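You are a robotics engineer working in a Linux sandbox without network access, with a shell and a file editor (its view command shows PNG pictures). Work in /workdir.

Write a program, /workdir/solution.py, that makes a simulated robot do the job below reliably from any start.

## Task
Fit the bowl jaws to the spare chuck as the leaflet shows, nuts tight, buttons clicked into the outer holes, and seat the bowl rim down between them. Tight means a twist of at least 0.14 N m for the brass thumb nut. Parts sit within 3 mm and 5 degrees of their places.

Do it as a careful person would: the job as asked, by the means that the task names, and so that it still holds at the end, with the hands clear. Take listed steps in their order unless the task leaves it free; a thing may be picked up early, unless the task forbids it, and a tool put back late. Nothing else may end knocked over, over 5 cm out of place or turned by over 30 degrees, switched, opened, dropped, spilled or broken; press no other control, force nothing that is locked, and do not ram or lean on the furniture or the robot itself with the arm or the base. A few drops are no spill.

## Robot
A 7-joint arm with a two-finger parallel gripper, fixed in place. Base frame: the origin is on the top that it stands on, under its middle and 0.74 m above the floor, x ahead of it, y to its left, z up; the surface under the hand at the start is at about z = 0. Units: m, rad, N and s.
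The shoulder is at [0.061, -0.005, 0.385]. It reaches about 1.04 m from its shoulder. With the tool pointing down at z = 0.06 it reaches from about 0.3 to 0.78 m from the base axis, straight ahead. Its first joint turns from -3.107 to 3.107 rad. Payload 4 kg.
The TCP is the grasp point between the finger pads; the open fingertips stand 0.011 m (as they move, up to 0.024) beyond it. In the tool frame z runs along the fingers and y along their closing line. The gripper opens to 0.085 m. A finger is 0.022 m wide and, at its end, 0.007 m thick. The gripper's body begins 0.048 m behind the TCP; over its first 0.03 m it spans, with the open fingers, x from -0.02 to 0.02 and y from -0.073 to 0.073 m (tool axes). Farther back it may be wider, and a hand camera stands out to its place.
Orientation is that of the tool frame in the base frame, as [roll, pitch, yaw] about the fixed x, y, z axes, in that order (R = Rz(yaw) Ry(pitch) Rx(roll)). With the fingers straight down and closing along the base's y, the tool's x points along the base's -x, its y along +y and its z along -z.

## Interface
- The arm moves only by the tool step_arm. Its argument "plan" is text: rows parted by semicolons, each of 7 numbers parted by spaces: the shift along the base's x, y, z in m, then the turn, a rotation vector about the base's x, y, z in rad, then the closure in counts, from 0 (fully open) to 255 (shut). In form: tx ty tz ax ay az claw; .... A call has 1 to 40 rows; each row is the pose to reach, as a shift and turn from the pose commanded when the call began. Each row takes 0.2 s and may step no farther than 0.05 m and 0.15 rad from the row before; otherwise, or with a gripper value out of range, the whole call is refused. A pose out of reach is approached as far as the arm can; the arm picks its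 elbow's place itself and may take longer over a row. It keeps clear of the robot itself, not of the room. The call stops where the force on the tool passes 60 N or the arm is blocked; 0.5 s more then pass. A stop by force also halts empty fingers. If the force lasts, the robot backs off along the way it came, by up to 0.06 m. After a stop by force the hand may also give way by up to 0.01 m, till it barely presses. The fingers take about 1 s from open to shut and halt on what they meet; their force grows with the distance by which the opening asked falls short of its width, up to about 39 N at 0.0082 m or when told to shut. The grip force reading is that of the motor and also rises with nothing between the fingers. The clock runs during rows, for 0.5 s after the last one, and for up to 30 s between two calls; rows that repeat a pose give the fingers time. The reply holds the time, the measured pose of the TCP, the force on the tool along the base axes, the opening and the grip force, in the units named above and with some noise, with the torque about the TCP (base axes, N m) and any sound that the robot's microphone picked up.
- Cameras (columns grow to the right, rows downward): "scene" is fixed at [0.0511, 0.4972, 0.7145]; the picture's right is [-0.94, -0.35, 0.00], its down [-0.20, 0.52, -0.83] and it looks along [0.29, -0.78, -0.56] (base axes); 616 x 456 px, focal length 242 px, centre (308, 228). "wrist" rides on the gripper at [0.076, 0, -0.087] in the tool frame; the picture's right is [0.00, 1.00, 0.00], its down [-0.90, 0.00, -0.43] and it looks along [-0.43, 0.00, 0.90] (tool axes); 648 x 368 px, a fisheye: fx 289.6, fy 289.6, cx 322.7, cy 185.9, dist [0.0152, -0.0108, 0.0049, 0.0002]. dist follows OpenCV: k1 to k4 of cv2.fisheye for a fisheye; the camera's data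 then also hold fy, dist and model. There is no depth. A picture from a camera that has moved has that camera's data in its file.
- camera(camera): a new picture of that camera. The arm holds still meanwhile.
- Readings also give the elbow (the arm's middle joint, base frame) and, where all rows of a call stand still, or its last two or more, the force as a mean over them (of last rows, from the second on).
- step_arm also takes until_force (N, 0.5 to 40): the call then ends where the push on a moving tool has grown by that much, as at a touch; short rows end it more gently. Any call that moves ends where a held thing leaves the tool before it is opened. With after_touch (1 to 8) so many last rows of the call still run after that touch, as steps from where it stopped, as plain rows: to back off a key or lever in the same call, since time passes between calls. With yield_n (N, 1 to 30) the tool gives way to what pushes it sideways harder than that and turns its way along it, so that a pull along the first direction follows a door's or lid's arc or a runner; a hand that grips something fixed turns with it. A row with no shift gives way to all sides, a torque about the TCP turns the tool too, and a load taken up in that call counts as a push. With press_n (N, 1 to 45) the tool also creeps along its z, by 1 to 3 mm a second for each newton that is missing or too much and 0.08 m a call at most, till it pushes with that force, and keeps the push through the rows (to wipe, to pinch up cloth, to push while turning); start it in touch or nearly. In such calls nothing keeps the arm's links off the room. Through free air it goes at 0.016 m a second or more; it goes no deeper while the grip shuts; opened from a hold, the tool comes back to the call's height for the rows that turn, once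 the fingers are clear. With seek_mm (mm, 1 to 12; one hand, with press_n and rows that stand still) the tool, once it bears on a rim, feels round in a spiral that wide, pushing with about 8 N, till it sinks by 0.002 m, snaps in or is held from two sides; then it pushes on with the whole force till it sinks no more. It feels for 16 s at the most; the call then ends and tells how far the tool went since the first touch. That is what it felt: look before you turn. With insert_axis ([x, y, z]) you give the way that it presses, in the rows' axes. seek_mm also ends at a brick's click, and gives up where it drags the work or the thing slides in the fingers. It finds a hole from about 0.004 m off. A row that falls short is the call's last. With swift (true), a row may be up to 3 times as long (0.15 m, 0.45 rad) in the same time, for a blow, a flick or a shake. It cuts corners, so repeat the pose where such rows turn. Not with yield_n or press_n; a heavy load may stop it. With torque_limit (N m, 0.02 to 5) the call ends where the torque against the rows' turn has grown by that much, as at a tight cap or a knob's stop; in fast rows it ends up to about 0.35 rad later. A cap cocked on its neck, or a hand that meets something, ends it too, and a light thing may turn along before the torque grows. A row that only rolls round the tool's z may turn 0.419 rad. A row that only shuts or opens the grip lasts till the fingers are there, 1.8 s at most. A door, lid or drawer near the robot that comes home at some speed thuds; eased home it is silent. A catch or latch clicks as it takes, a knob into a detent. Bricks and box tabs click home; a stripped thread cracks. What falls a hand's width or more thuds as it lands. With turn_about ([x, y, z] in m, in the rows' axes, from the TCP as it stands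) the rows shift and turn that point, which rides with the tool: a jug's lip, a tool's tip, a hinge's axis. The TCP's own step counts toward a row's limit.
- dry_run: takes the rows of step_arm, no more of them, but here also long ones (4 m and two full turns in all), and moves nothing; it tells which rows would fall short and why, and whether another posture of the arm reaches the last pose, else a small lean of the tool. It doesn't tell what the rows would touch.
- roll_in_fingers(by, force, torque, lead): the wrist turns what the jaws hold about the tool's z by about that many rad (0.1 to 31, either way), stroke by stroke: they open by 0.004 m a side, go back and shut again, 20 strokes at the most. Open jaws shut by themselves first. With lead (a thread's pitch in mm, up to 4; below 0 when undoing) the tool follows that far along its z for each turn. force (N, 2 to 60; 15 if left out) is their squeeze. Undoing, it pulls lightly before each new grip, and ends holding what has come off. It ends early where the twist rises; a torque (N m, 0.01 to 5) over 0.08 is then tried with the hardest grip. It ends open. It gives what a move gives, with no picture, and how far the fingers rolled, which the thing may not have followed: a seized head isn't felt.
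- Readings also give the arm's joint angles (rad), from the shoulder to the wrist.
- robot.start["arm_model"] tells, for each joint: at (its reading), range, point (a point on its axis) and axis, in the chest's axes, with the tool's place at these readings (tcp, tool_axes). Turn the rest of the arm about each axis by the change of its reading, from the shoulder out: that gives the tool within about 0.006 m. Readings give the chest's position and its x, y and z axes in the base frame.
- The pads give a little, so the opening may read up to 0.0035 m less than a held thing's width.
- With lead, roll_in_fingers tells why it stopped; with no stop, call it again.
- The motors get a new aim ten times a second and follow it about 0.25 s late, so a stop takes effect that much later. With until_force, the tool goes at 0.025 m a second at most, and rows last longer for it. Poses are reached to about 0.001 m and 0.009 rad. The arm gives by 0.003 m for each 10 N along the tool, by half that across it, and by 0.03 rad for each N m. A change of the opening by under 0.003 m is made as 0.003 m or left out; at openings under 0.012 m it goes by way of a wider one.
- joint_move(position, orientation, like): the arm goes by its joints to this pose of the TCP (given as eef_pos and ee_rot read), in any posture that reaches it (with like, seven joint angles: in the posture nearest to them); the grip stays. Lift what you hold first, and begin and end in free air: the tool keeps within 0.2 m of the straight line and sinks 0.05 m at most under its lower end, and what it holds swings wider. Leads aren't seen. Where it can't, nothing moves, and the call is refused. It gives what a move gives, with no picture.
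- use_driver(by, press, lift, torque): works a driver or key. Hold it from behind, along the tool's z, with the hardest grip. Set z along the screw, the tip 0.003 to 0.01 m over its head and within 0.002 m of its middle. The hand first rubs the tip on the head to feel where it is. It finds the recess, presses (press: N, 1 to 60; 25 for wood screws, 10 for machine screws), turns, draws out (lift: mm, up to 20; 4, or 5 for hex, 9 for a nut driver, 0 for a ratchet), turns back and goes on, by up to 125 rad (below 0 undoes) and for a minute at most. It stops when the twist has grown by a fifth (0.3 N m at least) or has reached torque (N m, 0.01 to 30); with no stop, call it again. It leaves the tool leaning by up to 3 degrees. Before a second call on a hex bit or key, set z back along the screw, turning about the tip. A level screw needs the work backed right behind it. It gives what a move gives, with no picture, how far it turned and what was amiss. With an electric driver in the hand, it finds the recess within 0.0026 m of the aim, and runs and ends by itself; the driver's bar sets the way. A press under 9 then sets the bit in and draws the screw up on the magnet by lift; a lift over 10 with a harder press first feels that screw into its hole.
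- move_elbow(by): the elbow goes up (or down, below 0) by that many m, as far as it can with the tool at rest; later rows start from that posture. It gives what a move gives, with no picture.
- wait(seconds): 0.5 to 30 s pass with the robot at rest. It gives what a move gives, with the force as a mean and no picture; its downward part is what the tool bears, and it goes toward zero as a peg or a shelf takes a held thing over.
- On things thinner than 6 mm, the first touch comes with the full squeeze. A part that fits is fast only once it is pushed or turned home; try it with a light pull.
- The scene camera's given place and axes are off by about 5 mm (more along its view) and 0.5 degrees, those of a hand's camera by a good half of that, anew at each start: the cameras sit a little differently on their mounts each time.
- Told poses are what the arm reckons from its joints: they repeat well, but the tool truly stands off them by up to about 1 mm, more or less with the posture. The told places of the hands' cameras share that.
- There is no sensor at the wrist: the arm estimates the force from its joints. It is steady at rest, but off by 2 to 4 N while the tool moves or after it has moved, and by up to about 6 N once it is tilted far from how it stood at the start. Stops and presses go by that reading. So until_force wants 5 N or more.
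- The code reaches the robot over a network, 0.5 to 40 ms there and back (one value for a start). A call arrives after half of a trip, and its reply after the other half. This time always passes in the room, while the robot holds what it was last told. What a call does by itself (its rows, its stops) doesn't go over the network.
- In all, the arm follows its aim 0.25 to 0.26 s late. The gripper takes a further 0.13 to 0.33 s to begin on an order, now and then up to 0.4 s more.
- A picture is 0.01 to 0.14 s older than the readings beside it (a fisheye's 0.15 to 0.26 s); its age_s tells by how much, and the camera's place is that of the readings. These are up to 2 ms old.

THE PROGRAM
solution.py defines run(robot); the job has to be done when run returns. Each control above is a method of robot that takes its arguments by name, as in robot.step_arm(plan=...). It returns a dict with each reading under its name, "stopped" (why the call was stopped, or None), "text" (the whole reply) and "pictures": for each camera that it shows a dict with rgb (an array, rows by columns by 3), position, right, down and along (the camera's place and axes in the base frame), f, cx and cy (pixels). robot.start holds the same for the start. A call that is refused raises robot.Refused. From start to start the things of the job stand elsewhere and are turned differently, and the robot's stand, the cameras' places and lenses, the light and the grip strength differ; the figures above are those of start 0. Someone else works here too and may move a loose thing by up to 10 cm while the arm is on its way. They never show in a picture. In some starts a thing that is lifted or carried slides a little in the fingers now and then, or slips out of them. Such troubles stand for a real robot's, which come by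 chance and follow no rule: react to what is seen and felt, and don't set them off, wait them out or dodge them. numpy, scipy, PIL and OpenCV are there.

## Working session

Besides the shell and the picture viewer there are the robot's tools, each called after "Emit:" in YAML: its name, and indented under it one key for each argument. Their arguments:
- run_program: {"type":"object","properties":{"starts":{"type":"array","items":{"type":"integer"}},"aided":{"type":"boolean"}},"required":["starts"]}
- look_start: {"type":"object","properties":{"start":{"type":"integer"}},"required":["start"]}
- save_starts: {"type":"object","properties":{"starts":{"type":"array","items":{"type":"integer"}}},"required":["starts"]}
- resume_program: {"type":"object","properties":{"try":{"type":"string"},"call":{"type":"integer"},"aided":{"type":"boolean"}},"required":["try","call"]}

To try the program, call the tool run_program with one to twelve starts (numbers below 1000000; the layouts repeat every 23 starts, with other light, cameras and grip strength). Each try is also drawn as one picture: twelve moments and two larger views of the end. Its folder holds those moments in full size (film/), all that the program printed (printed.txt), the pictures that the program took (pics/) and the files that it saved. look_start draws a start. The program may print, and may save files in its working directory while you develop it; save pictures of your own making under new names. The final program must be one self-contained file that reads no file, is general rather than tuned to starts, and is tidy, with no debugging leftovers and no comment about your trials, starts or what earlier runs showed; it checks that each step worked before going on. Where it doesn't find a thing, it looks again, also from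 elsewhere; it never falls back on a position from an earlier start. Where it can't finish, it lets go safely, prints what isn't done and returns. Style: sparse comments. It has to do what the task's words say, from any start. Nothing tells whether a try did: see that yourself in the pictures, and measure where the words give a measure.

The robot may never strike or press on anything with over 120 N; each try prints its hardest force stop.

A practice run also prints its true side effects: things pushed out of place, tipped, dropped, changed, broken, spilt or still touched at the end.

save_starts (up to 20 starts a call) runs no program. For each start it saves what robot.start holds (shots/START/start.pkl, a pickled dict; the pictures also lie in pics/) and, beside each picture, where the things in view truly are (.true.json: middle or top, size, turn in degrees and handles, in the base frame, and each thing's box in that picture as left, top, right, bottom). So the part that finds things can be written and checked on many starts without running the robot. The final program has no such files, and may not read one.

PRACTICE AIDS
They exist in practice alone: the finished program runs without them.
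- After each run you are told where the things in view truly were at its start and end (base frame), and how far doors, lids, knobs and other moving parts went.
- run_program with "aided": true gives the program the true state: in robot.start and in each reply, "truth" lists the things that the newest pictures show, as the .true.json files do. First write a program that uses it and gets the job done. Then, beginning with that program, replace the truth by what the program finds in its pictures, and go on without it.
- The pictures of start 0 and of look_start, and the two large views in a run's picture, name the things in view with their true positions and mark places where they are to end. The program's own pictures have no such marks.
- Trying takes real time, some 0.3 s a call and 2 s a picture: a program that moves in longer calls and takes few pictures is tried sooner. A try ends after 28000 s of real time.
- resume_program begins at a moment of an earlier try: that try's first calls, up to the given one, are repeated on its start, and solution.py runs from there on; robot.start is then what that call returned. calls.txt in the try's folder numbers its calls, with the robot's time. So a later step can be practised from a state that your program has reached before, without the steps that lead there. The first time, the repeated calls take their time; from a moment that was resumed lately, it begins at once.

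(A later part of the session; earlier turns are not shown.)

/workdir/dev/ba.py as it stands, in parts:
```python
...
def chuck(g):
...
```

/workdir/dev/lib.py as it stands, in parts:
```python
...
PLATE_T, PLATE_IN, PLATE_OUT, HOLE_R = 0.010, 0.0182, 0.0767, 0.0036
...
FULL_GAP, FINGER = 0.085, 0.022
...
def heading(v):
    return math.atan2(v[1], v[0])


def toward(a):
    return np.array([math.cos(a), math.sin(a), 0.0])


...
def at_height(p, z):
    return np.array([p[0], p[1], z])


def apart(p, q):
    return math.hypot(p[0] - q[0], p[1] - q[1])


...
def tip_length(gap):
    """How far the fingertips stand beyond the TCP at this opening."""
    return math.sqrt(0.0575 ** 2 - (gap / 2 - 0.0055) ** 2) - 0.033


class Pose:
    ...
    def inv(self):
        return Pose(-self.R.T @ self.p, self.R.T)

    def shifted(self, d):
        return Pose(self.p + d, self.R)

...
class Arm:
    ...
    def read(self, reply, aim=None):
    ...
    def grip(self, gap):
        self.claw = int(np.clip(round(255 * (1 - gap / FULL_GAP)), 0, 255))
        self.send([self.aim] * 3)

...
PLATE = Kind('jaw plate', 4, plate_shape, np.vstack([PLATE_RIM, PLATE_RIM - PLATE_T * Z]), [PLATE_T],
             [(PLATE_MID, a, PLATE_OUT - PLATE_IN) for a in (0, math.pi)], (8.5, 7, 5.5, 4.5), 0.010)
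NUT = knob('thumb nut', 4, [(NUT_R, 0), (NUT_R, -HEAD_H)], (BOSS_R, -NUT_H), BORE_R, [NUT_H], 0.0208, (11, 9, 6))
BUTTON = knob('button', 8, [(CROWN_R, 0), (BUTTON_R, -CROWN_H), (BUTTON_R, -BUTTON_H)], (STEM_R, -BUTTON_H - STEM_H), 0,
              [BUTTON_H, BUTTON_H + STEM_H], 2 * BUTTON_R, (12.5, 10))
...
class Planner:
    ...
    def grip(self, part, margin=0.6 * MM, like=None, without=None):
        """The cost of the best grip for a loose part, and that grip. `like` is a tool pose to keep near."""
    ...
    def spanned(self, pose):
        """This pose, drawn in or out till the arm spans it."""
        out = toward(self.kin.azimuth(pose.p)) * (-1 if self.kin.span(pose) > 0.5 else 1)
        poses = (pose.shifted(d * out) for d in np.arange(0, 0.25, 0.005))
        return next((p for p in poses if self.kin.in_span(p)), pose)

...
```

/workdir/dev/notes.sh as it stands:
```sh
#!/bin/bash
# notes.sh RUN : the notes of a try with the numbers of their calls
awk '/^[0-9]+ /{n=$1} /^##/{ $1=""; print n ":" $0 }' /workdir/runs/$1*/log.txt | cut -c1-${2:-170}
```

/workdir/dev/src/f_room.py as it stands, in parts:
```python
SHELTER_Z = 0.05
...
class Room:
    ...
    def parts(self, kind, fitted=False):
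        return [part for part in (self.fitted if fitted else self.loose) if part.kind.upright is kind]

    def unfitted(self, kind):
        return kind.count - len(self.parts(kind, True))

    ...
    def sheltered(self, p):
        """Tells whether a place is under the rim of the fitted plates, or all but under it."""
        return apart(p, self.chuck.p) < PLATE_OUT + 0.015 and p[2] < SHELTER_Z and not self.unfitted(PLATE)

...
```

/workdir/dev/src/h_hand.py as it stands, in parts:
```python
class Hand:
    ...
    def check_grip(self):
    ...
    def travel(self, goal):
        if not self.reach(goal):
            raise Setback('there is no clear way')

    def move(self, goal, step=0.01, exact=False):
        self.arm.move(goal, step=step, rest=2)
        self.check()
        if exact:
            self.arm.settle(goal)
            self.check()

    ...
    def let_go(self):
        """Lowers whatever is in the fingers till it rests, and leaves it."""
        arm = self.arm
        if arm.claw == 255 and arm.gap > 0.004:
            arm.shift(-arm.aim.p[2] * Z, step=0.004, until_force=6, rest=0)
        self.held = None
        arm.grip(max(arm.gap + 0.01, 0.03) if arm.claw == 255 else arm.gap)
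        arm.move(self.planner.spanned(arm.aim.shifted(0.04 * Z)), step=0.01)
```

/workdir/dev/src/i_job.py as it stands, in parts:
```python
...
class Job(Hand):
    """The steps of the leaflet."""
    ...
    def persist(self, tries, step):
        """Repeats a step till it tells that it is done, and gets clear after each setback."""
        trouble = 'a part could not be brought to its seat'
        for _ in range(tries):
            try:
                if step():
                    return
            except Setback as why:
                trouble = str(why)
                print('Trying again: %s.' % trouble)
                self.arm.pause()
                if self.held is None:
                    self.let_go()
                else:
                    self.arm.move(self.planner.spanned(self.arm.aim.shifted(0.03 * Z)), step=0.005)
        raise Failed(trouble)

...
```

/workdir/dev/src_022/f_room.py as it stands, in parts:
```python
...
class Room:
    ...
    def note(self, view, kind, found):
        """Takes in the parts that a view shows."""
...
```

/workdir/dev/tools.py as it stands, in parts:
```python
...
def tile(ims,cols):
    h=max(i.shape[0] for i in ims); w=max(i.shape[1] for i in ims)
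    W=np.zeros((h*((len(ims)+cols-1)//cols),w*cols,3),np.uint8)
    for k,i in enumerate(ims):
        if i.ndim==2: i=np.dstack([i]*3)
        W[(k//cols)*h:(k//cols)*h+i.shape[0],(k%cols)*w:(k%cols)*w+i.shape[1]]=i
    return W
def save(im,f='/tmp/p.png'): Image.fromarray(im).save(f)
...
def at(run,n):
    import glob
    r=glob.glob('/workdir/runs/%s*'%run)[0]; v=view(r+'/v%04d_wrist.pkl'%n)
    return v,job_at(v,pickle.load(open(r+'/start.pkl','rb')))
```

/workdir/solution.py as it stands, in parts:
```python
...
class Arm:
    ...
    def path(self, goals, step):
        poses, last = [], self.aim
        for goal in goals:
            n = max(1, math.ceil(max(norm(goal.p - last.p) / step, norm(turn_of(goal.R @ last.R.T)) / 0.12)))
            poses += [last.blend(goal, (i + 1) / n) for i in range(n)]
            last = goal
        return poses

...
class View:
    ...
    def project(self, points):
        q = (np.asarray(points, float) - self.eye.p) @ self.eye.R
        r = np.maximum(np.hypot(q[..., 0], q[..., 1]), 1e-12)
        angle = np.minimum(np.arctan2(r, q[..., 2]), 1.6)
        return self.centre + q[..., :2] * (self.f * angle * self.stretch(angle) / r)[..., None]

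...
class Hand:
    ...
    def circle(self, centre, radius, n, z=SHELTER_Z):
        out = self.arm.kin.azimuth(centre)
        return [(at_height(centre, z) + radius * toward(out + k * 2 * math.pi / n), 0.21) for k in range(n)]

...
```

View /tmp/p.png

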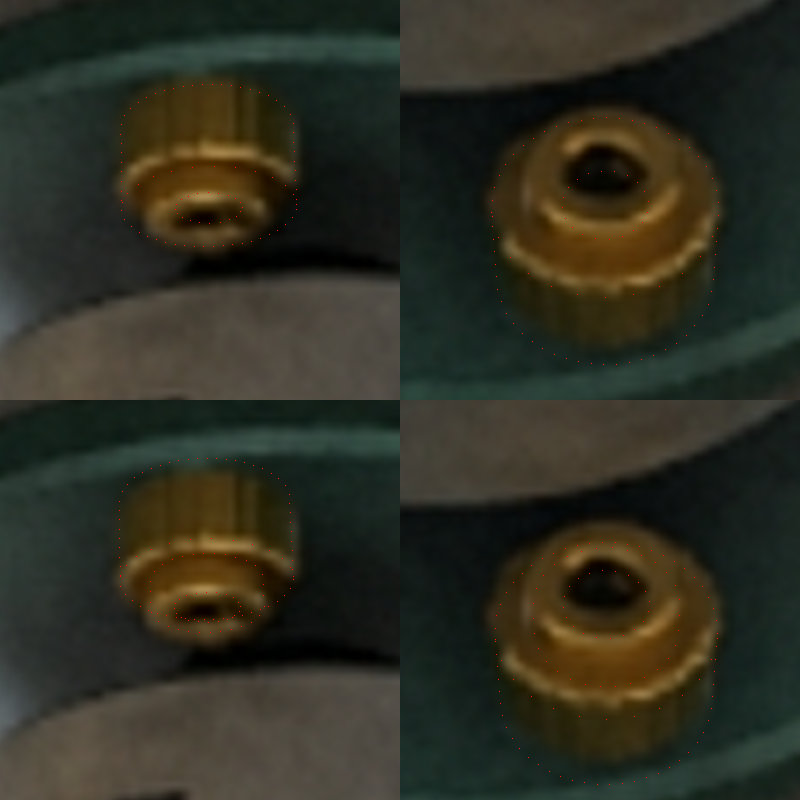

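```bash
cd /workdir/dev && cat ed.py | head -30; python3 - <<'EOF'
import re
p='/workdir/dev/src/h_hand.py'
s=open(p).read()
old="""        arm.move(self.planner.spanned(arm.aim.shifted(0.04 * Z)), step=0.01)
"""
new="""        self.back_off(0.04, 0.01)

    def back_off(self, far, step):
        \"\"\"Moves up, or out from under the plates, whatever the fingers meet.\"\"\"
        aim = self.arm.aim
        under = self.room.sheltered(aim(tip_length(self.arm.gap) * Z))
        self.arm.move(self.planner.spanned(aim.shifted(far * (-aim.R[:, 2] if under else Z))), step=step)
"""
assert old in s
s=s.replace(old,new).replace('"""Moves up, or out from under the plates, whatever the fingers meet."""','"""Moves the hand up, or out from under the plates."""')
open(p,'w').write(s)
p='/workdir/dev/src/i_job.py'
s=open(p).read()
old="self.arm.move(self.planner.spanned(self.arm.aim.shifted(0.03 * Z)), step=0.005)"
assert old in s
s=s.replace(old,"self.back_off(0.03, 0.005)")
open(p,'w').write(s)
p='/workdir/dev/src/f_room.py'
s=open(p).read()
old="return apart(p, self.chuck.p) < PLATE_OUT + 0.015 and p[2] < SHELTER_Z and not self.unfitted(PLATE)"
assert old in s
s=s.replace(old,"return not self.unfitted(PLATE) and apart(p, self.chuck.p) < PLATE_OUT + 0.015 and p[2] < SHELTER_Z")
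open(p,'w').write(s)
EOF
cat > ex26.py <<'EOF'


_offer = Job.offer
_S = dict(rng=None)


def _offer2(self, seat, hover):
    if _S['rng'] is None:
        rng = _S['rng'] = np.random.default_rng(int(abs(self.room.chuck.p[0]) * 1e6))
        _S['todo'] = {(NUT, 1), (NUT, 2), (NUT, 3), (BUTTON, 1), (BUTTON, 4), (BUTTON, 6)}
    rng = _S['rng']
    key = (self.kind, len(self.room.parts(self.kind, True)))
    if key in _S['todo']:
        _S['todo'].remove(key)
        goal = (seat @ self.held.inv()).shifted((hover + 0.022) * Z)
        spot = self.room.chuck.p + toward(heading(self.arm.pose.p - self.room.chuck.p) + rng.uniform(-0.6, 0.6)) * rng.uniform(0.07, 0.1)
        self.travel(self.planner.spanned(Pose(at_height(spot, 0.15), goal.R)))
        note('DROP', self.kind.name, self.arm.pose.p)
        self.arm.grip(FULL_GAP)
        self.arm.gap = 0
        self.check_grip()
    return _offer(self, seat, hover)


Job.offer = _offer2
_persist = Job.persist
Job.persist = lambda self, n, step: _persist(self, min(n, 10), step)
EOF
./build.sh ex26.py && echo ok
```

```text
def sub(f,a,b):
    s=open('/workdir/dev/src/'+f).read(); assert s.count(a)==1,(f,a[:60],s.count(a)); open('/workdir/dev/src/'+f,'w').write(s.replace(a,b))
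def between(f,a,b,new):
    """replaces from the start of a up to the start of b (b None: the end)"""
    s=open('/workdir/dev/src/'+f).read(); assert s.count(a)==1,(f,a,s.count(a)); i=s.index(a); j=len(s) if b is None else s.index(b,i+1)
    open('/workdir/dev/src/'+f,'w').write(s[:i]+new+s[j:])
ok
```

Emit:
run_program:
  starts: [646,648,650,652,654,656]

```text
start 646: the program ran to its end; ended at 2788 s after 1225 calls; force stops 0; side effects: none; picture: runs/043_start646/film.png
truly, at the start (base frame, m): spare chuck middle [0.525, -0.105, 0.051], turned 137.0 degrees; jaw plate middle [0.752, -0.353, 0.023], turned 134.0 degrees; jaw plate middle [0.658, -0.255, 0.023], turned 134.0 degrees; jaw plate middle [0.646, -0.499, 0.015], turned -60.0 degrees; jaw plate middle [0.584, -0.302, 0.023], turned 141.0 degrees; turned bowl middle [0.282, -0.031, 0.046], turned 135.0 degrees; brass thumb nut middle [0.826, -0.314, 0.025], turned 134.0 degrees; rubber button middle [0.449, 0.028, 0.022], turned 135.0 degrees; rubber button middle [0.414, 0.064, 0.022], turned 135.0 degrees; brass thumb nut middle [0.787, -0.286, 0.025], turned 149.0 degrees; rubber button middle [0.379, 0.099, 0.022], turned 135.0 degrees; rubber button middle [0.343, 0.135, 0.022], turned 135.0 degrees; brass thumb nut middle [0.743, -0.227, 0.025], turned 134.0 degrees; rubber button middle [0.413, -0.007, 0.022], turned 135.0 degrees; rubber button middle [0.378, 0.028, 0.022], turned 135.0 degrees; brass thumb nut middle [0.701, -0.184, 0.025], turned 134.0 degrees
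truly, at the end (base frame, m): spare chuck middle [0.525, -0.105, 0.051], turned 137.0 degrees; jaw plate middle [0.49, -0.073, 0.085], turned 46.0 degrees; jaw plate middle [0.559, -0.138, 0.085], turned -133.0 degrees; jaw plate middle [0.558, -0.071, 0.085], turned -43.0 degrees; jaw plate middle [0.492, -0.139, 0.085], turned 137.0 degrees; turned bowl middle [0.525, -0.105, 0.118], turned -105.0 degrees; rubber button middle [0.464, -0.082, 0.093], turned 86.0 degrees; rubber button middle [0.552, -0.165, 0.094], turned 132.0 degrees; rubber button middle [0.548, -0.044, 0.094], turned 166.0 degrees; rubber button middle [0.498, -0.046, 0.094], turned 74.0 degrees; rubber button middle [0.586, -0.128, 0.094], turned 150.0 degrees; rubber button middle [0.465, -0.131, 0.094], turned 135.0 degrees; rubber button middle [0.501, -0.166, 0.094], turned 150.0 degrees; rubber button middle [0.584, -0.079, 0.094], turned 33.0 degrees; button board middle [0.325, 0.011, 0.009], turned 135.0 degrees; bowl jaws leaflet middle [0.304, -0.333, 0.133], turned 139.0 degrees
[62] Trying again: a jaw plate is not where it was.
[108] Trying again: the jaw plate slipped out of the fingers.
[238] Trying again: the thumb nut slipped out of the fingers.
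[336] Trying again: the thumb nut slipped out of the fingers.
[367] Trying again: the thumb nut does not sit square in the fingers.
[372] Trying again: the thumb nut does not sit square in the fingers.
[474] Trying again: the thumb nut slipped out of the fingers.
[591] Trying again: the button slipped out of the fingers.
[605] Trying again: a button is not where it was.
[619] Trying again: a button is not where it was.
[633] Trying again: a button is not where it was.
[647] Trying again: a button is not where it was.
[698] Trying again: a button is not where it was.
[712] Trying again: a button is not where it was.
[726] Trying again: a button is not where it was.
[776] Trying again: a button is not where it was.
[790] Trying again: a button is not where it was.
[804] Trying again: a button is not where it was.
[818] Trying again: a button is not where it was.
[873] Trying again: a button is not where it was.
[887] Trying again: a button is not where it was.
[901] Trying again: a button is not where it was.
[915] Trying again: a button is not where it was.
[939] Trying again: the button slipped out of the fingers.
[953] Trying again: a button is not where it was.
[970] Trying again: a button is not where it was.
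[981] Trying again: a button is not where it was.
[992] Trying again: a button is not where it was.
[1109] Trying again: the button slipped out of the fingers.
[1222] The jaws are fitted and the bowl is seated.

start 648: the program ran to its end; ended at 1860 s after 673 calls; force stops 0; side effects: none; picture: runs/043_start648/film.png
truly, at the start (base frame, m): spare chuck middle [0.519, -0.069, 0.051], turned -7.0 degrees; jaw plate middle [0.751, -0.285, 0.023], turned 135.0 degrees; jaw plate middle [0.655, -0.189, 0.023], turned 135.0 degrees; jaw plate middle [0.661, -0.364, 0.023], turned 25.0 degrees; jaw plate middle [0.584, -0.26, 0.023], turned 135.0 degrees; turned bowl middle [0.307, 0.041, 0.046], turned 139.0 degrees; brass thumb nut middle [0.824, -0.244, 0.025], turned 135.0 degrees; rubber button middle [0.469, 0.113, 0.022], turned 139.0 degrees; rubber button middle [0.431, 0.146, 0.022], turned 139.0 degrees; brass thumb nut middle [0.767, -0.186, 0.025], turned -93.0 degrees; rubber button middle [0.393, 0.179, 0.022], turned 139.0 degrees; rubber button middle [0.355, 0.211, 0.022], turned 139.0 degrees; brass thumb nut middle [0.739, -0.159, 0.025], turned 135.0 degrees; rubber button middle [0.436, 0.075, 0.022], turned 139.0 degrees; rubber button middle [0.398, 0.108, 0.022], turned 139.0 degrees; rubber button middle [0.36, 0.141, 0.022], turned 139.0 degrees
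truly, at the end (base frame, m): spare chuck middle [0.519, -0.069, 0.051], turned -7.0 degrees; jaw plate middle [0.566, -0.074, 0.085], turned -97.0 degrees; jaw plate middle [0.472, -0.063, 0.085], turned 83.0 degrees; jaw plate middle [0.525, -0.022, 0.085], turned -7.0 degrees; jaw plate middle [0.513, -0.116, 0.085], turned 173.0 degrees; turned bowl middle [0.307, 0.041, 0.046], turned 139.0 degrees; brass thumb nut middle [0.551, -0.073, 0.097], turned 113.0 degrees; rubber button middle [0.469, 0.113, 0.022], turned 139.0 degrees; rubber button middle [0.431, 0.146, 0.022], turned 139.0 degrees; brass thumb nut middle [0.479, -0.14, 0.01], turned 67.0 degrees; rubber button middle [0.393, 0.179, 0.022], turned 139.0 degrees; rubber button middle [0.355, 0.211, 0.022], turned 139.0 degrees; brass thumb nut middle [0.523, -0.036, 0.097], turned -81.0 degrees; rubber button middle [0.436, 0.075, 0.022], turned 139.0 degrees; rubber button middle [0.398, 0.108, 0.022], turned 139.0 degrees; brass thumb nut middle [0.514, -0.101, 0.097], turned -7.0 degrees
[213] Trying again: the thumb nut slipped out of the fingers.
[260] Trying again: the fingers did not take the thumb nut.
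[364] Trying again: the thumb nut slipped out of the fingers.
[384] Trying again: the fingers did not take the thumb nut.
[406] Trying again: the fingers did not take the thumb nut.
[484] Trying again: the fingers did not take the thumb nut.
[506] Trying again: the fingers did not take the thumb nut.
[528] Trying again: the fingers did not take the thumb nut.
[552] Trying again: the fingers did not take the thumb nut.
[583] Trying again: the fingers did not take the thumb nut.
[601] Trying again: there is no clear way.
[614] Trying again: there is no clear way.
[631] Trying again: the fingers did not take the thumb nut.
[649] Trying again: there is no clear way.
[666] Trying again: the fingers did not take the thumb nut.
[670] Stopped: the fingers did not take the thumb nut. Not fitted: 1 x thumb nut, 8 x button, 1 x bowl.

start 650: the program ran to its end; ended at 2763 s after 1211 calls; force stops 0; side effects: none; picture: runs/043_start650/film.png
truly, at the start (base frame, m): spare chuck middle [0.294, -0.357, 0.051], turned -45.0 degrees; jaw plate middle [0.329, -0.683, 0.023], turned 90.0 degrees; jaw plate middle [0.329, -0.547, 0.023], turned 90.0 degrees; jaw plate middle [0.221, -0.72, 0.023], turned 122.0 degrees; jaw plate middle [0.229, -0.547, 0.023], turned 90.0 degrees; turned bowl middle [0.238, -0.129, 0.046], turned 89.0 degrees; brass thumb nut middle [0.41, -0.705, 0.025], turned 90.0 degrees; rubber button middle [0.397, -0.206, 0.022], turned 89.0 degrees; rubber button middle [0.397, -0.156, 0.022], turned 89.0 degrees; brass thumb nut middle [0.399, -0.619, 0.025], turned -91.0 degrees; rubber button middle [0.398, -0.106, 0.022], turned 89.0 degrees; rubber button middle [0.399, -0.056, 0.022], turned 89.0 degrees; brass thumb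 nut middle [0.41, -0.585, 0.025], turned 90.0 degrees; rubber button middle [0.347, -0.205, 0.022], turned 89.0 degrees; rubber button middle [0.347, -0.155, 0.022], turned 89.0 degrees; brass thumb nut middle [0.41, -0.525, 0.025], turned 90.0 degrees
truly, at the end (base frame, m): spare chuck middle [0.294, -0.357, 0.051], turned -45.0 degrees; jaw plate middle [0.327, -0.391, 0.085], turned -135.0 degrees; jaw plate middle [0.26, -0.323, 0.085], turned 45.0 degrees; jaw plate middle [0.328, -0.324, 0.085], turned -45.0 degrees; jaw plate middle [0.261, -0.391, 0.085], turned 135.0 degrees; turned bowl middle [0.238, -0.129, 0.046], turned 89.0 degrees; brass thumb nut middle [0.317, -0.334, 0.097], turned 36.0 degrees; rubber button middle [0.354, -0.333, 0.094], turned 57.0 degrees; rubber button middle [0.319, -0.298, 0.094], turned 43.0 degrees; brass thumb nut middle [0.271, -0.334, 0.097], turned 128.0 degrees; rubber button middle [0.273, -0.493, 0.031], turned -46.0 degrees; rubber button middle [0.318, -0.417, 0.094], turned 164.0 degrees; brass thumb nut middle [0.317, -0.38, 0.097], turned 154.0 degrees; rubber button middle [0.269, -0.417, 0.094], turned -18.0 degrees; rubber button middle [0.269, -0.297, 0.094], turned 68.0 degrees; brass thumb nut middle [0.271, -0.38, 0.097], turned -158.0 degrees
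[204] Trying again: the thumb nut slipped out of the fingers.
[302] Trying again: the thumb nut slipped out of the fingers.
[367] Trying again: the fingers did not take the thumb nut.
[473] Trying again: the thumb nut slipped out of the fingers.
[543] Trying again: the thumb nut slipped out of the fingers.
[663] Trying again: the button slipped out of the fingers.
[832] Trying again: the button slipped out of the fingers.
[931] Trying again: the button slipped out of the fingers.
[942] Trying again: a button is not where it was.
[959] Trying again: a button is not where it was.
[971] Trying again: a button is not where it was.
[988] Trying again: a button is not where it was.
[1037] Trying again: a button is not where it was.
[1048] Trying again: a button is not where it was.
[1059] Trying again: a button is not where it was.
[1076] Trying again: a button is not where it was.
[1088] Trying again: a button is not where it was.
[1099] Trying again: a button is not where it was.
[1111] Trying again: a button is not where it was.
[1122] Trying again: a button is not where it was.
[1177] Trying again: the button is not on its seat.
[1208] Stopped: the button is not on its seat. Not fitted: 1 x button, 1 x bowl.

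start 652: the program ran to its end; ended at 2270 s after 930 calls; force stops 0; side effects: none; picture: runs/043_start652/film.png
truly, at the start (base frame, m): spare chuck middle [0.458, -0.183, 0.051], turned 119.0 degrees; jaw plate middle [0.68, -0.427, 0.023], turned 135.0 degrees; jaw plate middle [0.584, -0.331, 0.023], turned 135.0 degrees; jaw plate middle [0.596, -0.466, 0.023], turned -43.0 degrees; jaw plate middle [0.504, -0.375, 0.023], turned -24.0 degrees; turned bowl middle [0.232, -0.097, 0.046], turned 135.0 degrees; brass thumb nut middle [0.757, -0.37, 0.025], turned -87.0 degrees; rubber button middle [0.398, -0.038, 0.022], turned 135.0 degrees; rubber button middle [0.363, -0.002, 0.022], turned 135.0 degrees; brass thumb nut middle [0.711, -0.343, 0.025], turned 135.0 degrees; rubber button middle [0.328, 0.033, 0.022], turned 135.0 degrees; rubber button middle [0.292, 0.069, 0.022], turned 135.0 degrees; brass thumb nut middle [0.668, -0.301, 0.025], turned 135.0 degrees; rubber button middle [0.363, -0.073, 0.022], turned 135.0 degrees; rubber button middle [0.328, -0.037, 0.022], turned 135.0 degrees; brass thumb nut middle [0.626, -0.258, 0.025], turned 135.0 degrees
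truly, at the end (base frame, m): spare chuck middle [0.458, -0.183, 0.051], turned 119.0 degrees; jaw plate middle [0.482, -0.224, 0.085], turned -151.0 degrees; jaw plate middle [0.417, -0.206, 0.085], turned 120.0 degrees; jaw plate middle [0.435, -0.142, 0.085], turned 29.0 degrees; jaw plate middle [0.5, -0.16, 0.085], turned -61.0 degrees; turned bowl middle [0.459, -0.182, 0.118], turned -89.0 degrees; rubber button middle [0.394, -0.191, 0.094], turned 135.0 degrees; rubber button middle [0.51, -0.223, 0.094], turned -145.0 degrees; rubber button middle [0.466, -0.247, 0.094], turned 75.0 degrees; rubber button middle [0.451, -0.119, 0.094], turned -176.0 degrees; rubber button middle [0.408, -0.143, 0.094], turned 150.0 degrees; rubber button middle [0.523, -0.175, 0.094], turned 165.0 degrees; rubber button middle [0.419, -0.234, 0.094], turned -48.0 degrees; rubber button middle [0.499, -0.132, 0.094], turned -120.0 degrees; button board middle [0.275, -0.055, 0.009], turned 135.0 degrees; bowl jaws leaflet middle [0.218, -0.37, 0.133], turned 141.0 degrees
[205] Trying again: the thumb nut slipped out of the fingers.
[278] Trying again: the thumb nut slipped out of the fingers.
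[403] Trying again: the thumb nut slipped out of the fingers.
[522] Trying again: the button slipped out of the fingers.
[664] Trying again: the button slipped out of the fingers.
[675] Trying again: a button is not where it was.
[791] Trying again: the button slipped out of the fingers.
[927] The jaws are fitted and the bowl is seated.

start 654: the program ran to its end; ended at 2945 s after 1285 calls; force stops 0; side effects: none; picture: runs/043_start654/film.png
truly, at the start (base frame, m): spare chuck middle [0.501, -0.013, 0.051], turned 115.0 degrees; jaw plate middle [0.716, -0.25, 0.023], turned 135.0 degrees; jaw plate middle [0.62, -0.154, 0.023], turned 135.0 degrees; jaw plate middle [0.661, -0.367, 0.023], turned 106.0 degrees; jaw plate middle [0.549, -0.225, 0.023], turned 135.0 degrees; turned bowl middle [0.258, 0.07, 0.046], turned 136.0 degrees; brass thumb nut middle [0.778, -0.188, 0.025], turned -23.0 degrees; rubber button middle [0.423, 0.133, 0.022], turned 136.0 degrees; rubber button middle [0.387, 0.168, 0.022], turned 136.0 degrees; brass thumb nut middle [0.746, -0.166, 0.025], turned 135.0 degrees; rubber button middle [0.351, 0.202, 0.022], turned 136.0 degrees; rubber button middle [0.315, 0.237, 0.022], turned 136.0 degrees; brass thumb nut middle [0.704, -0.124, 0.025], turned 135.0 degrees; rubber button middle [0.388, 0.097, 0.022], turned 136.0 degrees; rubber button middle [0.352, 0.132, 0.022], turned 136.0 degrees; brass thumb nut middle [0.661, -0.081, 0.025], turned 135.0 degrees
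truly, at the end (base frame, m): spare chuck middle [0.501, -0.013, 0.051], turned 115.0 degrees; jaw plate middle [0.544, 0.007, 0.085], turned -65.0 degrees; jaw plate middle [0.458, -0.033, 0.085], turned 115.0 degrees; jaw plate middle [0.481, 0.03, 0.085], turned 25.0 degrees; jaw plate middle [0.521, -0.056, 0.085], turned -154.0 degrees; turned bowl middle [0.501, -0.012, 0.118], turned -83.0 degrees; rubber button middle [0.454, 0.031, 0.094], turned 121.0 degrees; rubber button middle [0.549, -0.056, 0.094], turned 104.0 degrees; rubber button middle [0.545, 0.035, 0.094], turned -119.0 degrees; rubber button middle [0.499, 0.052, 0.094], turned 152.0 degrees; rubber button middle [0.457, -0.061, 0.094], turned 71.0 degrees; rubber button middle [0.436, -0.016, 0.094], turned 106.0 degrees; rubber button middle [0.505, -0.078, 0.094], turned 81.0 degrees; rubber button middle [0.566, -0.01, 0.094], turned -178.0 degrees; button board middle [0.299, 0.114, 0.009], turned 136.0 degrees; bowl jaws leaflet middle [0.32, -0.267, 0.133], turned 136.0 degrees
[42] Trying again: the jaw plate slipped out of the fingers.
[246] Trying again: the thumb nut slipped out of the fingers.
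[339] Trying again: the thumb nut slipped out of the fingers.
[414] Trying again: the fingers did not take the thumb nut.
[486] Trying again: the thumb nut slipped out of the fingers.
[508] Trying again: the fingers did not take the thumb nut.
[674] Trying again: the button slipped out of the fingers.
[694] Trying again: the fingers met something beside a button.
[812] Trying again: a button has not clicked in.
[944] Trying again: the button slipped out of the fingers.
[1095] Trying again: the button slipped out of the fingers.
[1282] The jaws are fitted and the bowl is seated.

start 656: the program ran to its end; ended at 1605 s after 625 calls; force stops 0; side effects: bj nut1 on the floor; picture: runs/043_start656/film.png
truly, at the start (base frame, m): spare chuck middle [0.545, -0.068, 0.051], turned 130.0 degrees; jaw plate middle [0.807, -0.347, 0.019], turned 147.0 degrees; jaw plate middle [0.655, -0.189, 0.023], turned 135.0 degrees; jaw plate middle [0.683, -0.315, 0.023], turned -145.0 degrees; jaw plate middle [0.584, -0.26, 0.023], turned 135.0 degrees; turned bowl middle [0.285, 0.068, 0.046], turned 125.0 degrees; brass thumb nut middle [0.824, -0.244, 0.025], turned 135.0 degrees; rubber button middle [0.459, 0.098, 0.022], turned 125.0 degrees; rubber button middle [0.43, 0.139, 0.022], turned 125.0 degrees; brass thumb nut middle [0.781, -0.202, 0.025], turned 135.0 degrees; rubber button middle [0.402, 0.18, 0.022], turned 125.0 degrees; rubber button middle [0.373, 0.221, 0.022], turned 125.0 degrees; brass thumb nut middle [0.739, -0.159, 0.025], turned 135.0 degrees; rubber button middle [0.418, 0.07, 0.022], turned 125.0 degrees; rubber button middle [0.389, 0.111, 0.022], turned 125.0 degrees; brass thumb nut middle [0.696, -0.117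, 0.025], turned 135.0 degrees
truly, at the end (base frame, m): spare chuck middle [0.545, -0.068, 0.051], turned 130.0 degrees; jaw plate middle [0.582, -0.039, 0.085], turned -51.0 degrees; jaw plate middle [0.516, -0.032, 0.085], turned 39.0 degrees; jaw plate middle [0.509, -0.098, 0.085], turned 130.0 degrees; jaw plate middle [0.576, -0.105, 0.085], turned -140.0 degrees; turned bowl middle [0.285, 0.068, 0.046], turned 125.0 degrees; brass thumb nut middle [0.571, -0.047, 0.097], turned 142.0 degrees; brass thumb nut middle [0.524, -0.043, 0.097], turned 53.0 degrees; rubber button middle [0.418, 0.07, 0.022], turned 125.0 degrees; rubber button middle [0.389, 0.111, 0.022], turned 125.0 degrees; brass thumb nut middle [0.567, -0.094, 0.097], turned 142.0 degrees; rubber button middle [0.361, 0.152, 0.022], turned 125.0 degrees; rubber button middle [0.332, 0.193, 0.022], turned 125.0 degrees; jaw board middle [0.689, -0.251, 0.013], turned 135.0 degrees; bowl jaws leaflet middle [0.392, -0.348, 0.133], turned 137.0 degrees
[232] Trying again: the thumb nut slipped out of the fingers.
[252] Trying again: there is no clear way.
[311] Trying again: the thumb nut slipped out of the fingers.
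[460] Trying again: a thumb nut is not to be found.
[542] Trying again: a thumb nut is not to be found.
[622] Stopped: a thumb nut is not to be found. Not fitted: 1 x thumb nut, 8 x button, 1 x bowl.
```

```bash
cd /workdir/dev && ./notes.sh 043_start646 | grep -v -E "board|sight" | awk -F: '$1>=585 && $1<=700' ; echo; ./notes.sh 043_start650 | grep -v -E "board|sight" | awk -F: '$1>=925'; cat mont.py
```

```text
590: DROP button [ 0.4359 -0.064 0.1504]
591: Trying again: the button slipped out of the fingers.
598: search [7]
605: Trying again: a button is not where it was.
612: search [7]
619: Trying again: a button is not where it was.
626: search [7]
633: Trying again: a button is not where it was.
640: search [7]
647: Trying again: a button is not where it was.
654: search [7]
661: located button 0 [0.3777 0.0288 0.034 ]
661: grip 0.016 0.0 0.0 True
672: feel 0.90 39 [ 0. -0.2071 -0.4437] [-0. -0. 0.] 0.0156
672: offer [ 0.2275 0.7635 -22.0987]
675: feel 0.84 37 [-0. -0.1948 -0.4704] [-0. -0. 0.] 0.0156
675: offer [-0.1321 0.0089 0.2013]
677: lower 7.8987 [-0.1 1.8 2.6]
687: pushed 2.3987 3 [-0.8 -0.6 17. ]
692: inspect button 0.93 72 [0.1347 0.1629 0.5149] 0.3439
698: Trying again: a button is not where it was.

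930: DROP button [ 0.3083 -0.2625 0.1506]
931: Trying again: the button slipped out of the fingers.
937: search [2]
942: Trying again: a button is not where it was.
949: search [1]
952: search [1]
955: search [2]
959: Trying again: a button is not where it was.
966: search [2]
971: Trying again: a button is not where it was.
978: search [1]
981: search [1]
984: search [2]
988: Trying again: a button is not where it was.
995: search [2]
1002: located button 0 [ 0.349 -0.0551 0.034 ]
1002: grip 0.016 0.0 0.0 True
1013: feel 0.76 42 [-0. 0.0154 -0.0384] [ 0. 0. -0.] 0.016
1013: offer [ -0.0427 0.08 -22.1999]
1016: feel 0.95 41 [-0. -0.0206 -0.1473] [ 0. 0. -0.] 0.016
1016: offer [-0.0384 -0.0057 0.1001]
1018: lower 7.0999 [-1.5 -0.4 1.9]
1027: pushed 2.3999 3 [-1.7 1.8 16.4]
1032: inspect button 0.90 72 [0.0254 0.1061 0.1734] 1.0638
1037: Trying again: a button is not where it was.
1044: search [1]
1048: Trying again: a button is not where it was.
1055: search [1]
1059: Trying again: a button is not where it was.
1066: search [0]
1069: search [0]
1072: search [1]
1076: Trying again: a button is not where it was.
1083: search [1]
1088: Trying again: a button is not where it was.
1095: search [1]
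1099: Trying again: a button is not where it was.
1106: search [1]
1111: Trying again: a button is not where it was.
1118: search [1]
1122: Trying again: a button is not where it was.
1129: search [1]
1136: located button 0 [ 0.3089 -0.2628 0.016 ]
1136: grip 0.016 20.0 0.6981 True
1147: feel 0.52 42 [-0. -0.0637 -5.7748] [ 0. 0. -0.] 0.0157
1147: offer [ -0.1339 -1.7427 -27.621 ]
1150: feel 0.53 43 [-0. 0.1058 -0.0573] [ 0. 0. -0.] 0.0157
1150: offer [-0.2446 0.4328 -0.421 ]
1152: lower 5.5203 [-0.9 -0.4 -1.1]
1166: pushed 4.7203 0 [-0.7 2. 39.6]
1171: inspect button 0.29 72 [ 1.5166 -0.9151 -0.4083] 5.7388
1174: inspect button 0.31 71 [1.5504 2.4222 0.1731] 10.0325
1177: inspect button 0.37 71 [ 1.3876 2.5034 -1.1286] 9.6152
1177: Trying again: the button is not on its seat.
1184: search [1]
1191: located button 1 [ 0.2303 -0.364 0.106 ]
1191: grip 0.016 -30.0 2.3562 True
1199: park [ 0.2734 -0.4933 0.043 ] [ 0.6641 0.5587 -0.4969]
1206: parked [ 0.1378 -0.2142 0.043 ] [ 0.9 0.4 -0.8]
1208: Stopped: the button is not on its seat. Not fitted: 1 x button, 1 x bowl.
import sys,glob,os,cv2,numpy as np
run,a,b=sys.argv[1],int(sys.argv[2]),int(sys.argv[3])
cols=int(sys.argv[4]) if len(sys.argv)>4 else 4
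fs=sorted([(int(os.path.basename(f).split('_')[0]),f) for f in glob.glob('/workdir/runs/%s/pics/*_wrist.png'%run)])
ims=[]
for n,f in fs:
    if a<=n<=b:
        im=cv2.imread(f)[20:320,124:524].copy()
        cv2.putText(im,str(n),(4,18),0,0.6,(0,255,255),2); ims.append(im)
while len(ims)%cols: ims.append(np.zeros_like(ims[0]))
cv2.imwrite('/tmp/p.png',np.vstack([np.hstack(ims[i:i+cols]) for i in range(0,len(ims),cols)]))
print(len(ims))
```

```bash
cd /workdir/dev && ./notes.sh 043_start648 | grep -v -E "board|sight" | awk -F: '$1>=205'
```

```text
205: located thumb nut 0 [ 0.7389 -0.1594 0.032 ]
205: grip 0.0208 0.0 0.0 True
212: DROP thumb nut [ 0.5655 -0.129 0.1497]
213: Trying again: the thumb nut slipped out of the fingers.
219: search [2]
222: search [3]
231: located thumb nut 1 [ 0.5739 -0.1528 0.0208]
231: grip 0.014 -5.0 4.3927 False
241: park [ 0.6101 -0.1621 0.0388] [-0.0574 0.0652 -0.9962]
244: parked [-0.5276 0.2488 -0.4 ] [-2. -1.1 1.6]
254: located thumb nut 1 [ 0.6117 -0.1622 0.0388]
254: grip 0.0208 -30.0 2.3562 True
260: Trying again: the fingers did not take the thumb nut.
268: search [3]
276: located thumb nut 1 [ 0.6134 -0.1608 0.0388]
276: grip 0.0208 -30.0 2.3562 True
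286: park [ 0.6379 -0.1339 0.032 ] [ 0.1491 0.8539 -0.4986]
291: parked [ 0.1136 -0.0085 0.8372] [ 0.5 -2.4 5. ]
302: located thumb nut 0 [ 0.6385 -0.1325 0.032 ]
302: grip 0.0208 0.0 0.0 True
312: feel 0.89 62 [ 0. 0.453 -0.8117] [ 0. 0. -0.] 0.0205
312: offer [ -0.04 -0.4096 -21.8998]
315: feel 0.89 62 [ 0. 0.3737 -0.7308] [ 0. 0. -0.] 0.0205
315: offer [ 0.1387 -0.1223 0.1002]
317: lower 5.8999 [-1.2 -0.2 1. ]
322: inspect thumb nut 0.79 92 [-0.0122 -0.0583 6.0852] 0.0
324: roll False
330: inspect thumb nut 0.84 92 [-0.0018 -0.069 3.6385] 0.0
332: roll False
338: inspect thumb nut 0.75 92 [-0.0002 -0.0171 0.8129] 0.0
340: roll True
342: roll the twist at the wrist rose to the torque asked for
348: inspect thumb nut 0.77 92 [-0.0082 -0.0502 0.428 ] 0.0
355: located thumb nut 0 [ 0.7673 -0.1861 0.032 ]
355: grip 0.0208 5.0 0.1745 True
363: DROP thumb nut [ 0.5648 -0.1395 0.1506]
364: Trying again: the thumb nut slipped out of the fingers.
370: search [2]
378: located thumb nut 1 [ 0.4877 -0.1443 0.0208]
378: grip 0.0208 35.0 6.6217 False
384: Trying again: the fingers did not take the thumb nut.
392: search [2]
400: located thumb nut 1 [ 0.4867 -0.1439 0.0208]
400: grip 0.0208 35.0 7.0217 False
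406: Trying again: the fingers did not take the thumb nut.
414: search [2]
421: located thumb nut 0 [ 0.8238 -0.2442 0.032 ]
421: grip 0.0208 15.0 0.5236 True
430: feel 0.68 65 [ 0. 0.1413 -0.459 ] [-0. -0. -0.] 0.0205
430: offer [ 0.4362 0.2596 -21.8991]
433: feel 0.76 66 [-0. -0.0968 -0.5558] [-0. -0. -0.] 0.0205
433: offer [0.1867 0.1285 0.0009]
435: lower 5.4028 [ 0.5 -1.1 0. ]
442: inspect thumb nut 0.80 92 [-0.0417 -0.0745 6.0504] 0.0
444: roll False
450: inspect thumb nut 0.77 92 [-0.03 -0.0555 3.4921] 0.0
452: roll False
458: inspect thumb nut 0.80 92 [-0.026 -0.0338 0.8574] 0.0
460: roll True
462: roll None
468: inspect thumb nut 0.85 92 [-0.0054 -0.0096 -0.0306] 0.0
478: located thumb nut 1 [ 0.4858 -0.1421 0.0208]
478: grip 0.0208 35.0 7.0217 False
484: Trying again: the fingers did not take the thumb nut.
492: search [1]
500: located thumb nut 1 [ 0.484 -0.1444 0.0208]
500: grip 0.0208 35.0 6.6217 False
506: Trying again: the fingers did not take the thumb nut.
514: search [1]
522: located thumb nut 1 [ 0.4837 -0.142 0.0208]
522: grip 0.0208 35.0 7.0217 False
528: Trying again: the fingers did not take the thumb nut.
536: search [1]
544: located thumb nut 1 [ 0.4826 -0.1414 0.0208]
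544: grip 0.0208 35.0 7.0217 False
552: Trying again: the fingers did not take the thumb nut.
560: search [0]
563: search [0]
566: search [0]
569: search [1]
577: located thumb nut 1 [ 0.4818 -0.1413 0.0208]
577: grip 0.0208 35.0 7.0217 False
583: Trying again: the fingers did not take the thumb nut.
591: search [1]
599: located thumb nut 1 [ 0.4792 -0.1405 0.0208]
599: grip 0.0208 35.0 6.6217 False
601: Trying again: there is no clear way.
612: located thumb nut 1 [ 0.4788 -0.1429 0.0208]
612: grip 0.0208 35.0 6.2217 False
614: Trying again: there is no clear way.
625: located thumb nut 1 [ 0.4798 -0.1423 0.0208]
625: grip 0.0208 35.0 6.6217 False
631: Trying again: the fingers did not take the thumb nut.
639: search [1]
647: located thumb nut 1 [ 0.4787 -0.136 0.0208]
647: grip 0.0208 35.0 7.4217 False
649: Trying again: there is no clear way.
660: located thumb nut 1 [ 0.479 -0.1405 0.0208]
660: grip 0.0208 35.0 6.6217 False
666: Trying again: the fingers did not take the thumb nut.
670: Stopped: the fingers did not take the thumb nut. Not fitted: 1 x thumb nut, 8 x button, 1 x bowl.
```

```bash
cd /workdir/dev && cp final_035.py ../solution.py && cat > vm.py <<'EOF'
import sys; sys.path.insert(0,'/workdir/dev')
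from tools import *
ims=[]
for arg in sys.argv[1:]:
    run,ns=arg.split(':')
    for n in map(int,ns.split(',')):
        v,j=at(run,n)
        im=v.rgb.copy()
        for q in j.room.loose:
            if q.kind.upright in (L.NUT,L.BUTTON) and L.apart(q.middle,j.room.chuck.p)<0.14:
                cv2.circle(im,tuple(int(x) for x in v.project(q.centre)),22,(0,255,255),1)
                print(run,n,q.kind.name,q.kind.upright.lies.index(q.kind),q.middle,'r %.4f'%L.apart(q.middle,j.room.chuck.p))
        im=im[20:340,114:534].copy(); cv2.putText(im,'%s %d'%(run[-3:],n),(4,18),0,0.6,(255,255,0),2); ims.append(im)
save(tile(ims,3))
EOF
ls ../runs/043_start646 | grep -E "v0(59|60|61)" | tr '\n' ' '; echo; ls ../runs/043_start650 | grep -E "v(09[345]|11[34567])" | tr '\n' ' '; echo; python3 vm.py 043_start646:598,605 043_start650:937,942,1133,1136,1147,1150,1171
```

```text
v0598_wrist.pkl v0602_wrist.pkl v0605_wrist.pkl v0612_wrist.pkl v0616_wrist.pkl v0619_wrist.pkl 
v0937_wrist.pkl v0942_wrist.pkl v0949_wrist.pkl v0952_wrist.pkl v0955_wrist.pkl v0959_wrist.pkl v1133_wrist.pkl v1136_wrist.pkl v1147_wrist.pkl v1150_wrist.pkl v1171_wrist.pkl v1174_wrist.pkl v1177_wrist.pkl 
043_start646 605 button 0 [ 0.4322 -0.0621  0.016 ] r 0.1010
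043_start650 942 button 0 [ 0.3077 -0.2624  0.016 ] r 0.0959
043_start650 1133 button 1 [ 0.3115 -0.2646  0.016 ] r 0.0940
043_start650 1136 button 0 [ 0.3103 -0.2628  0.016 ] r 0.0956
```

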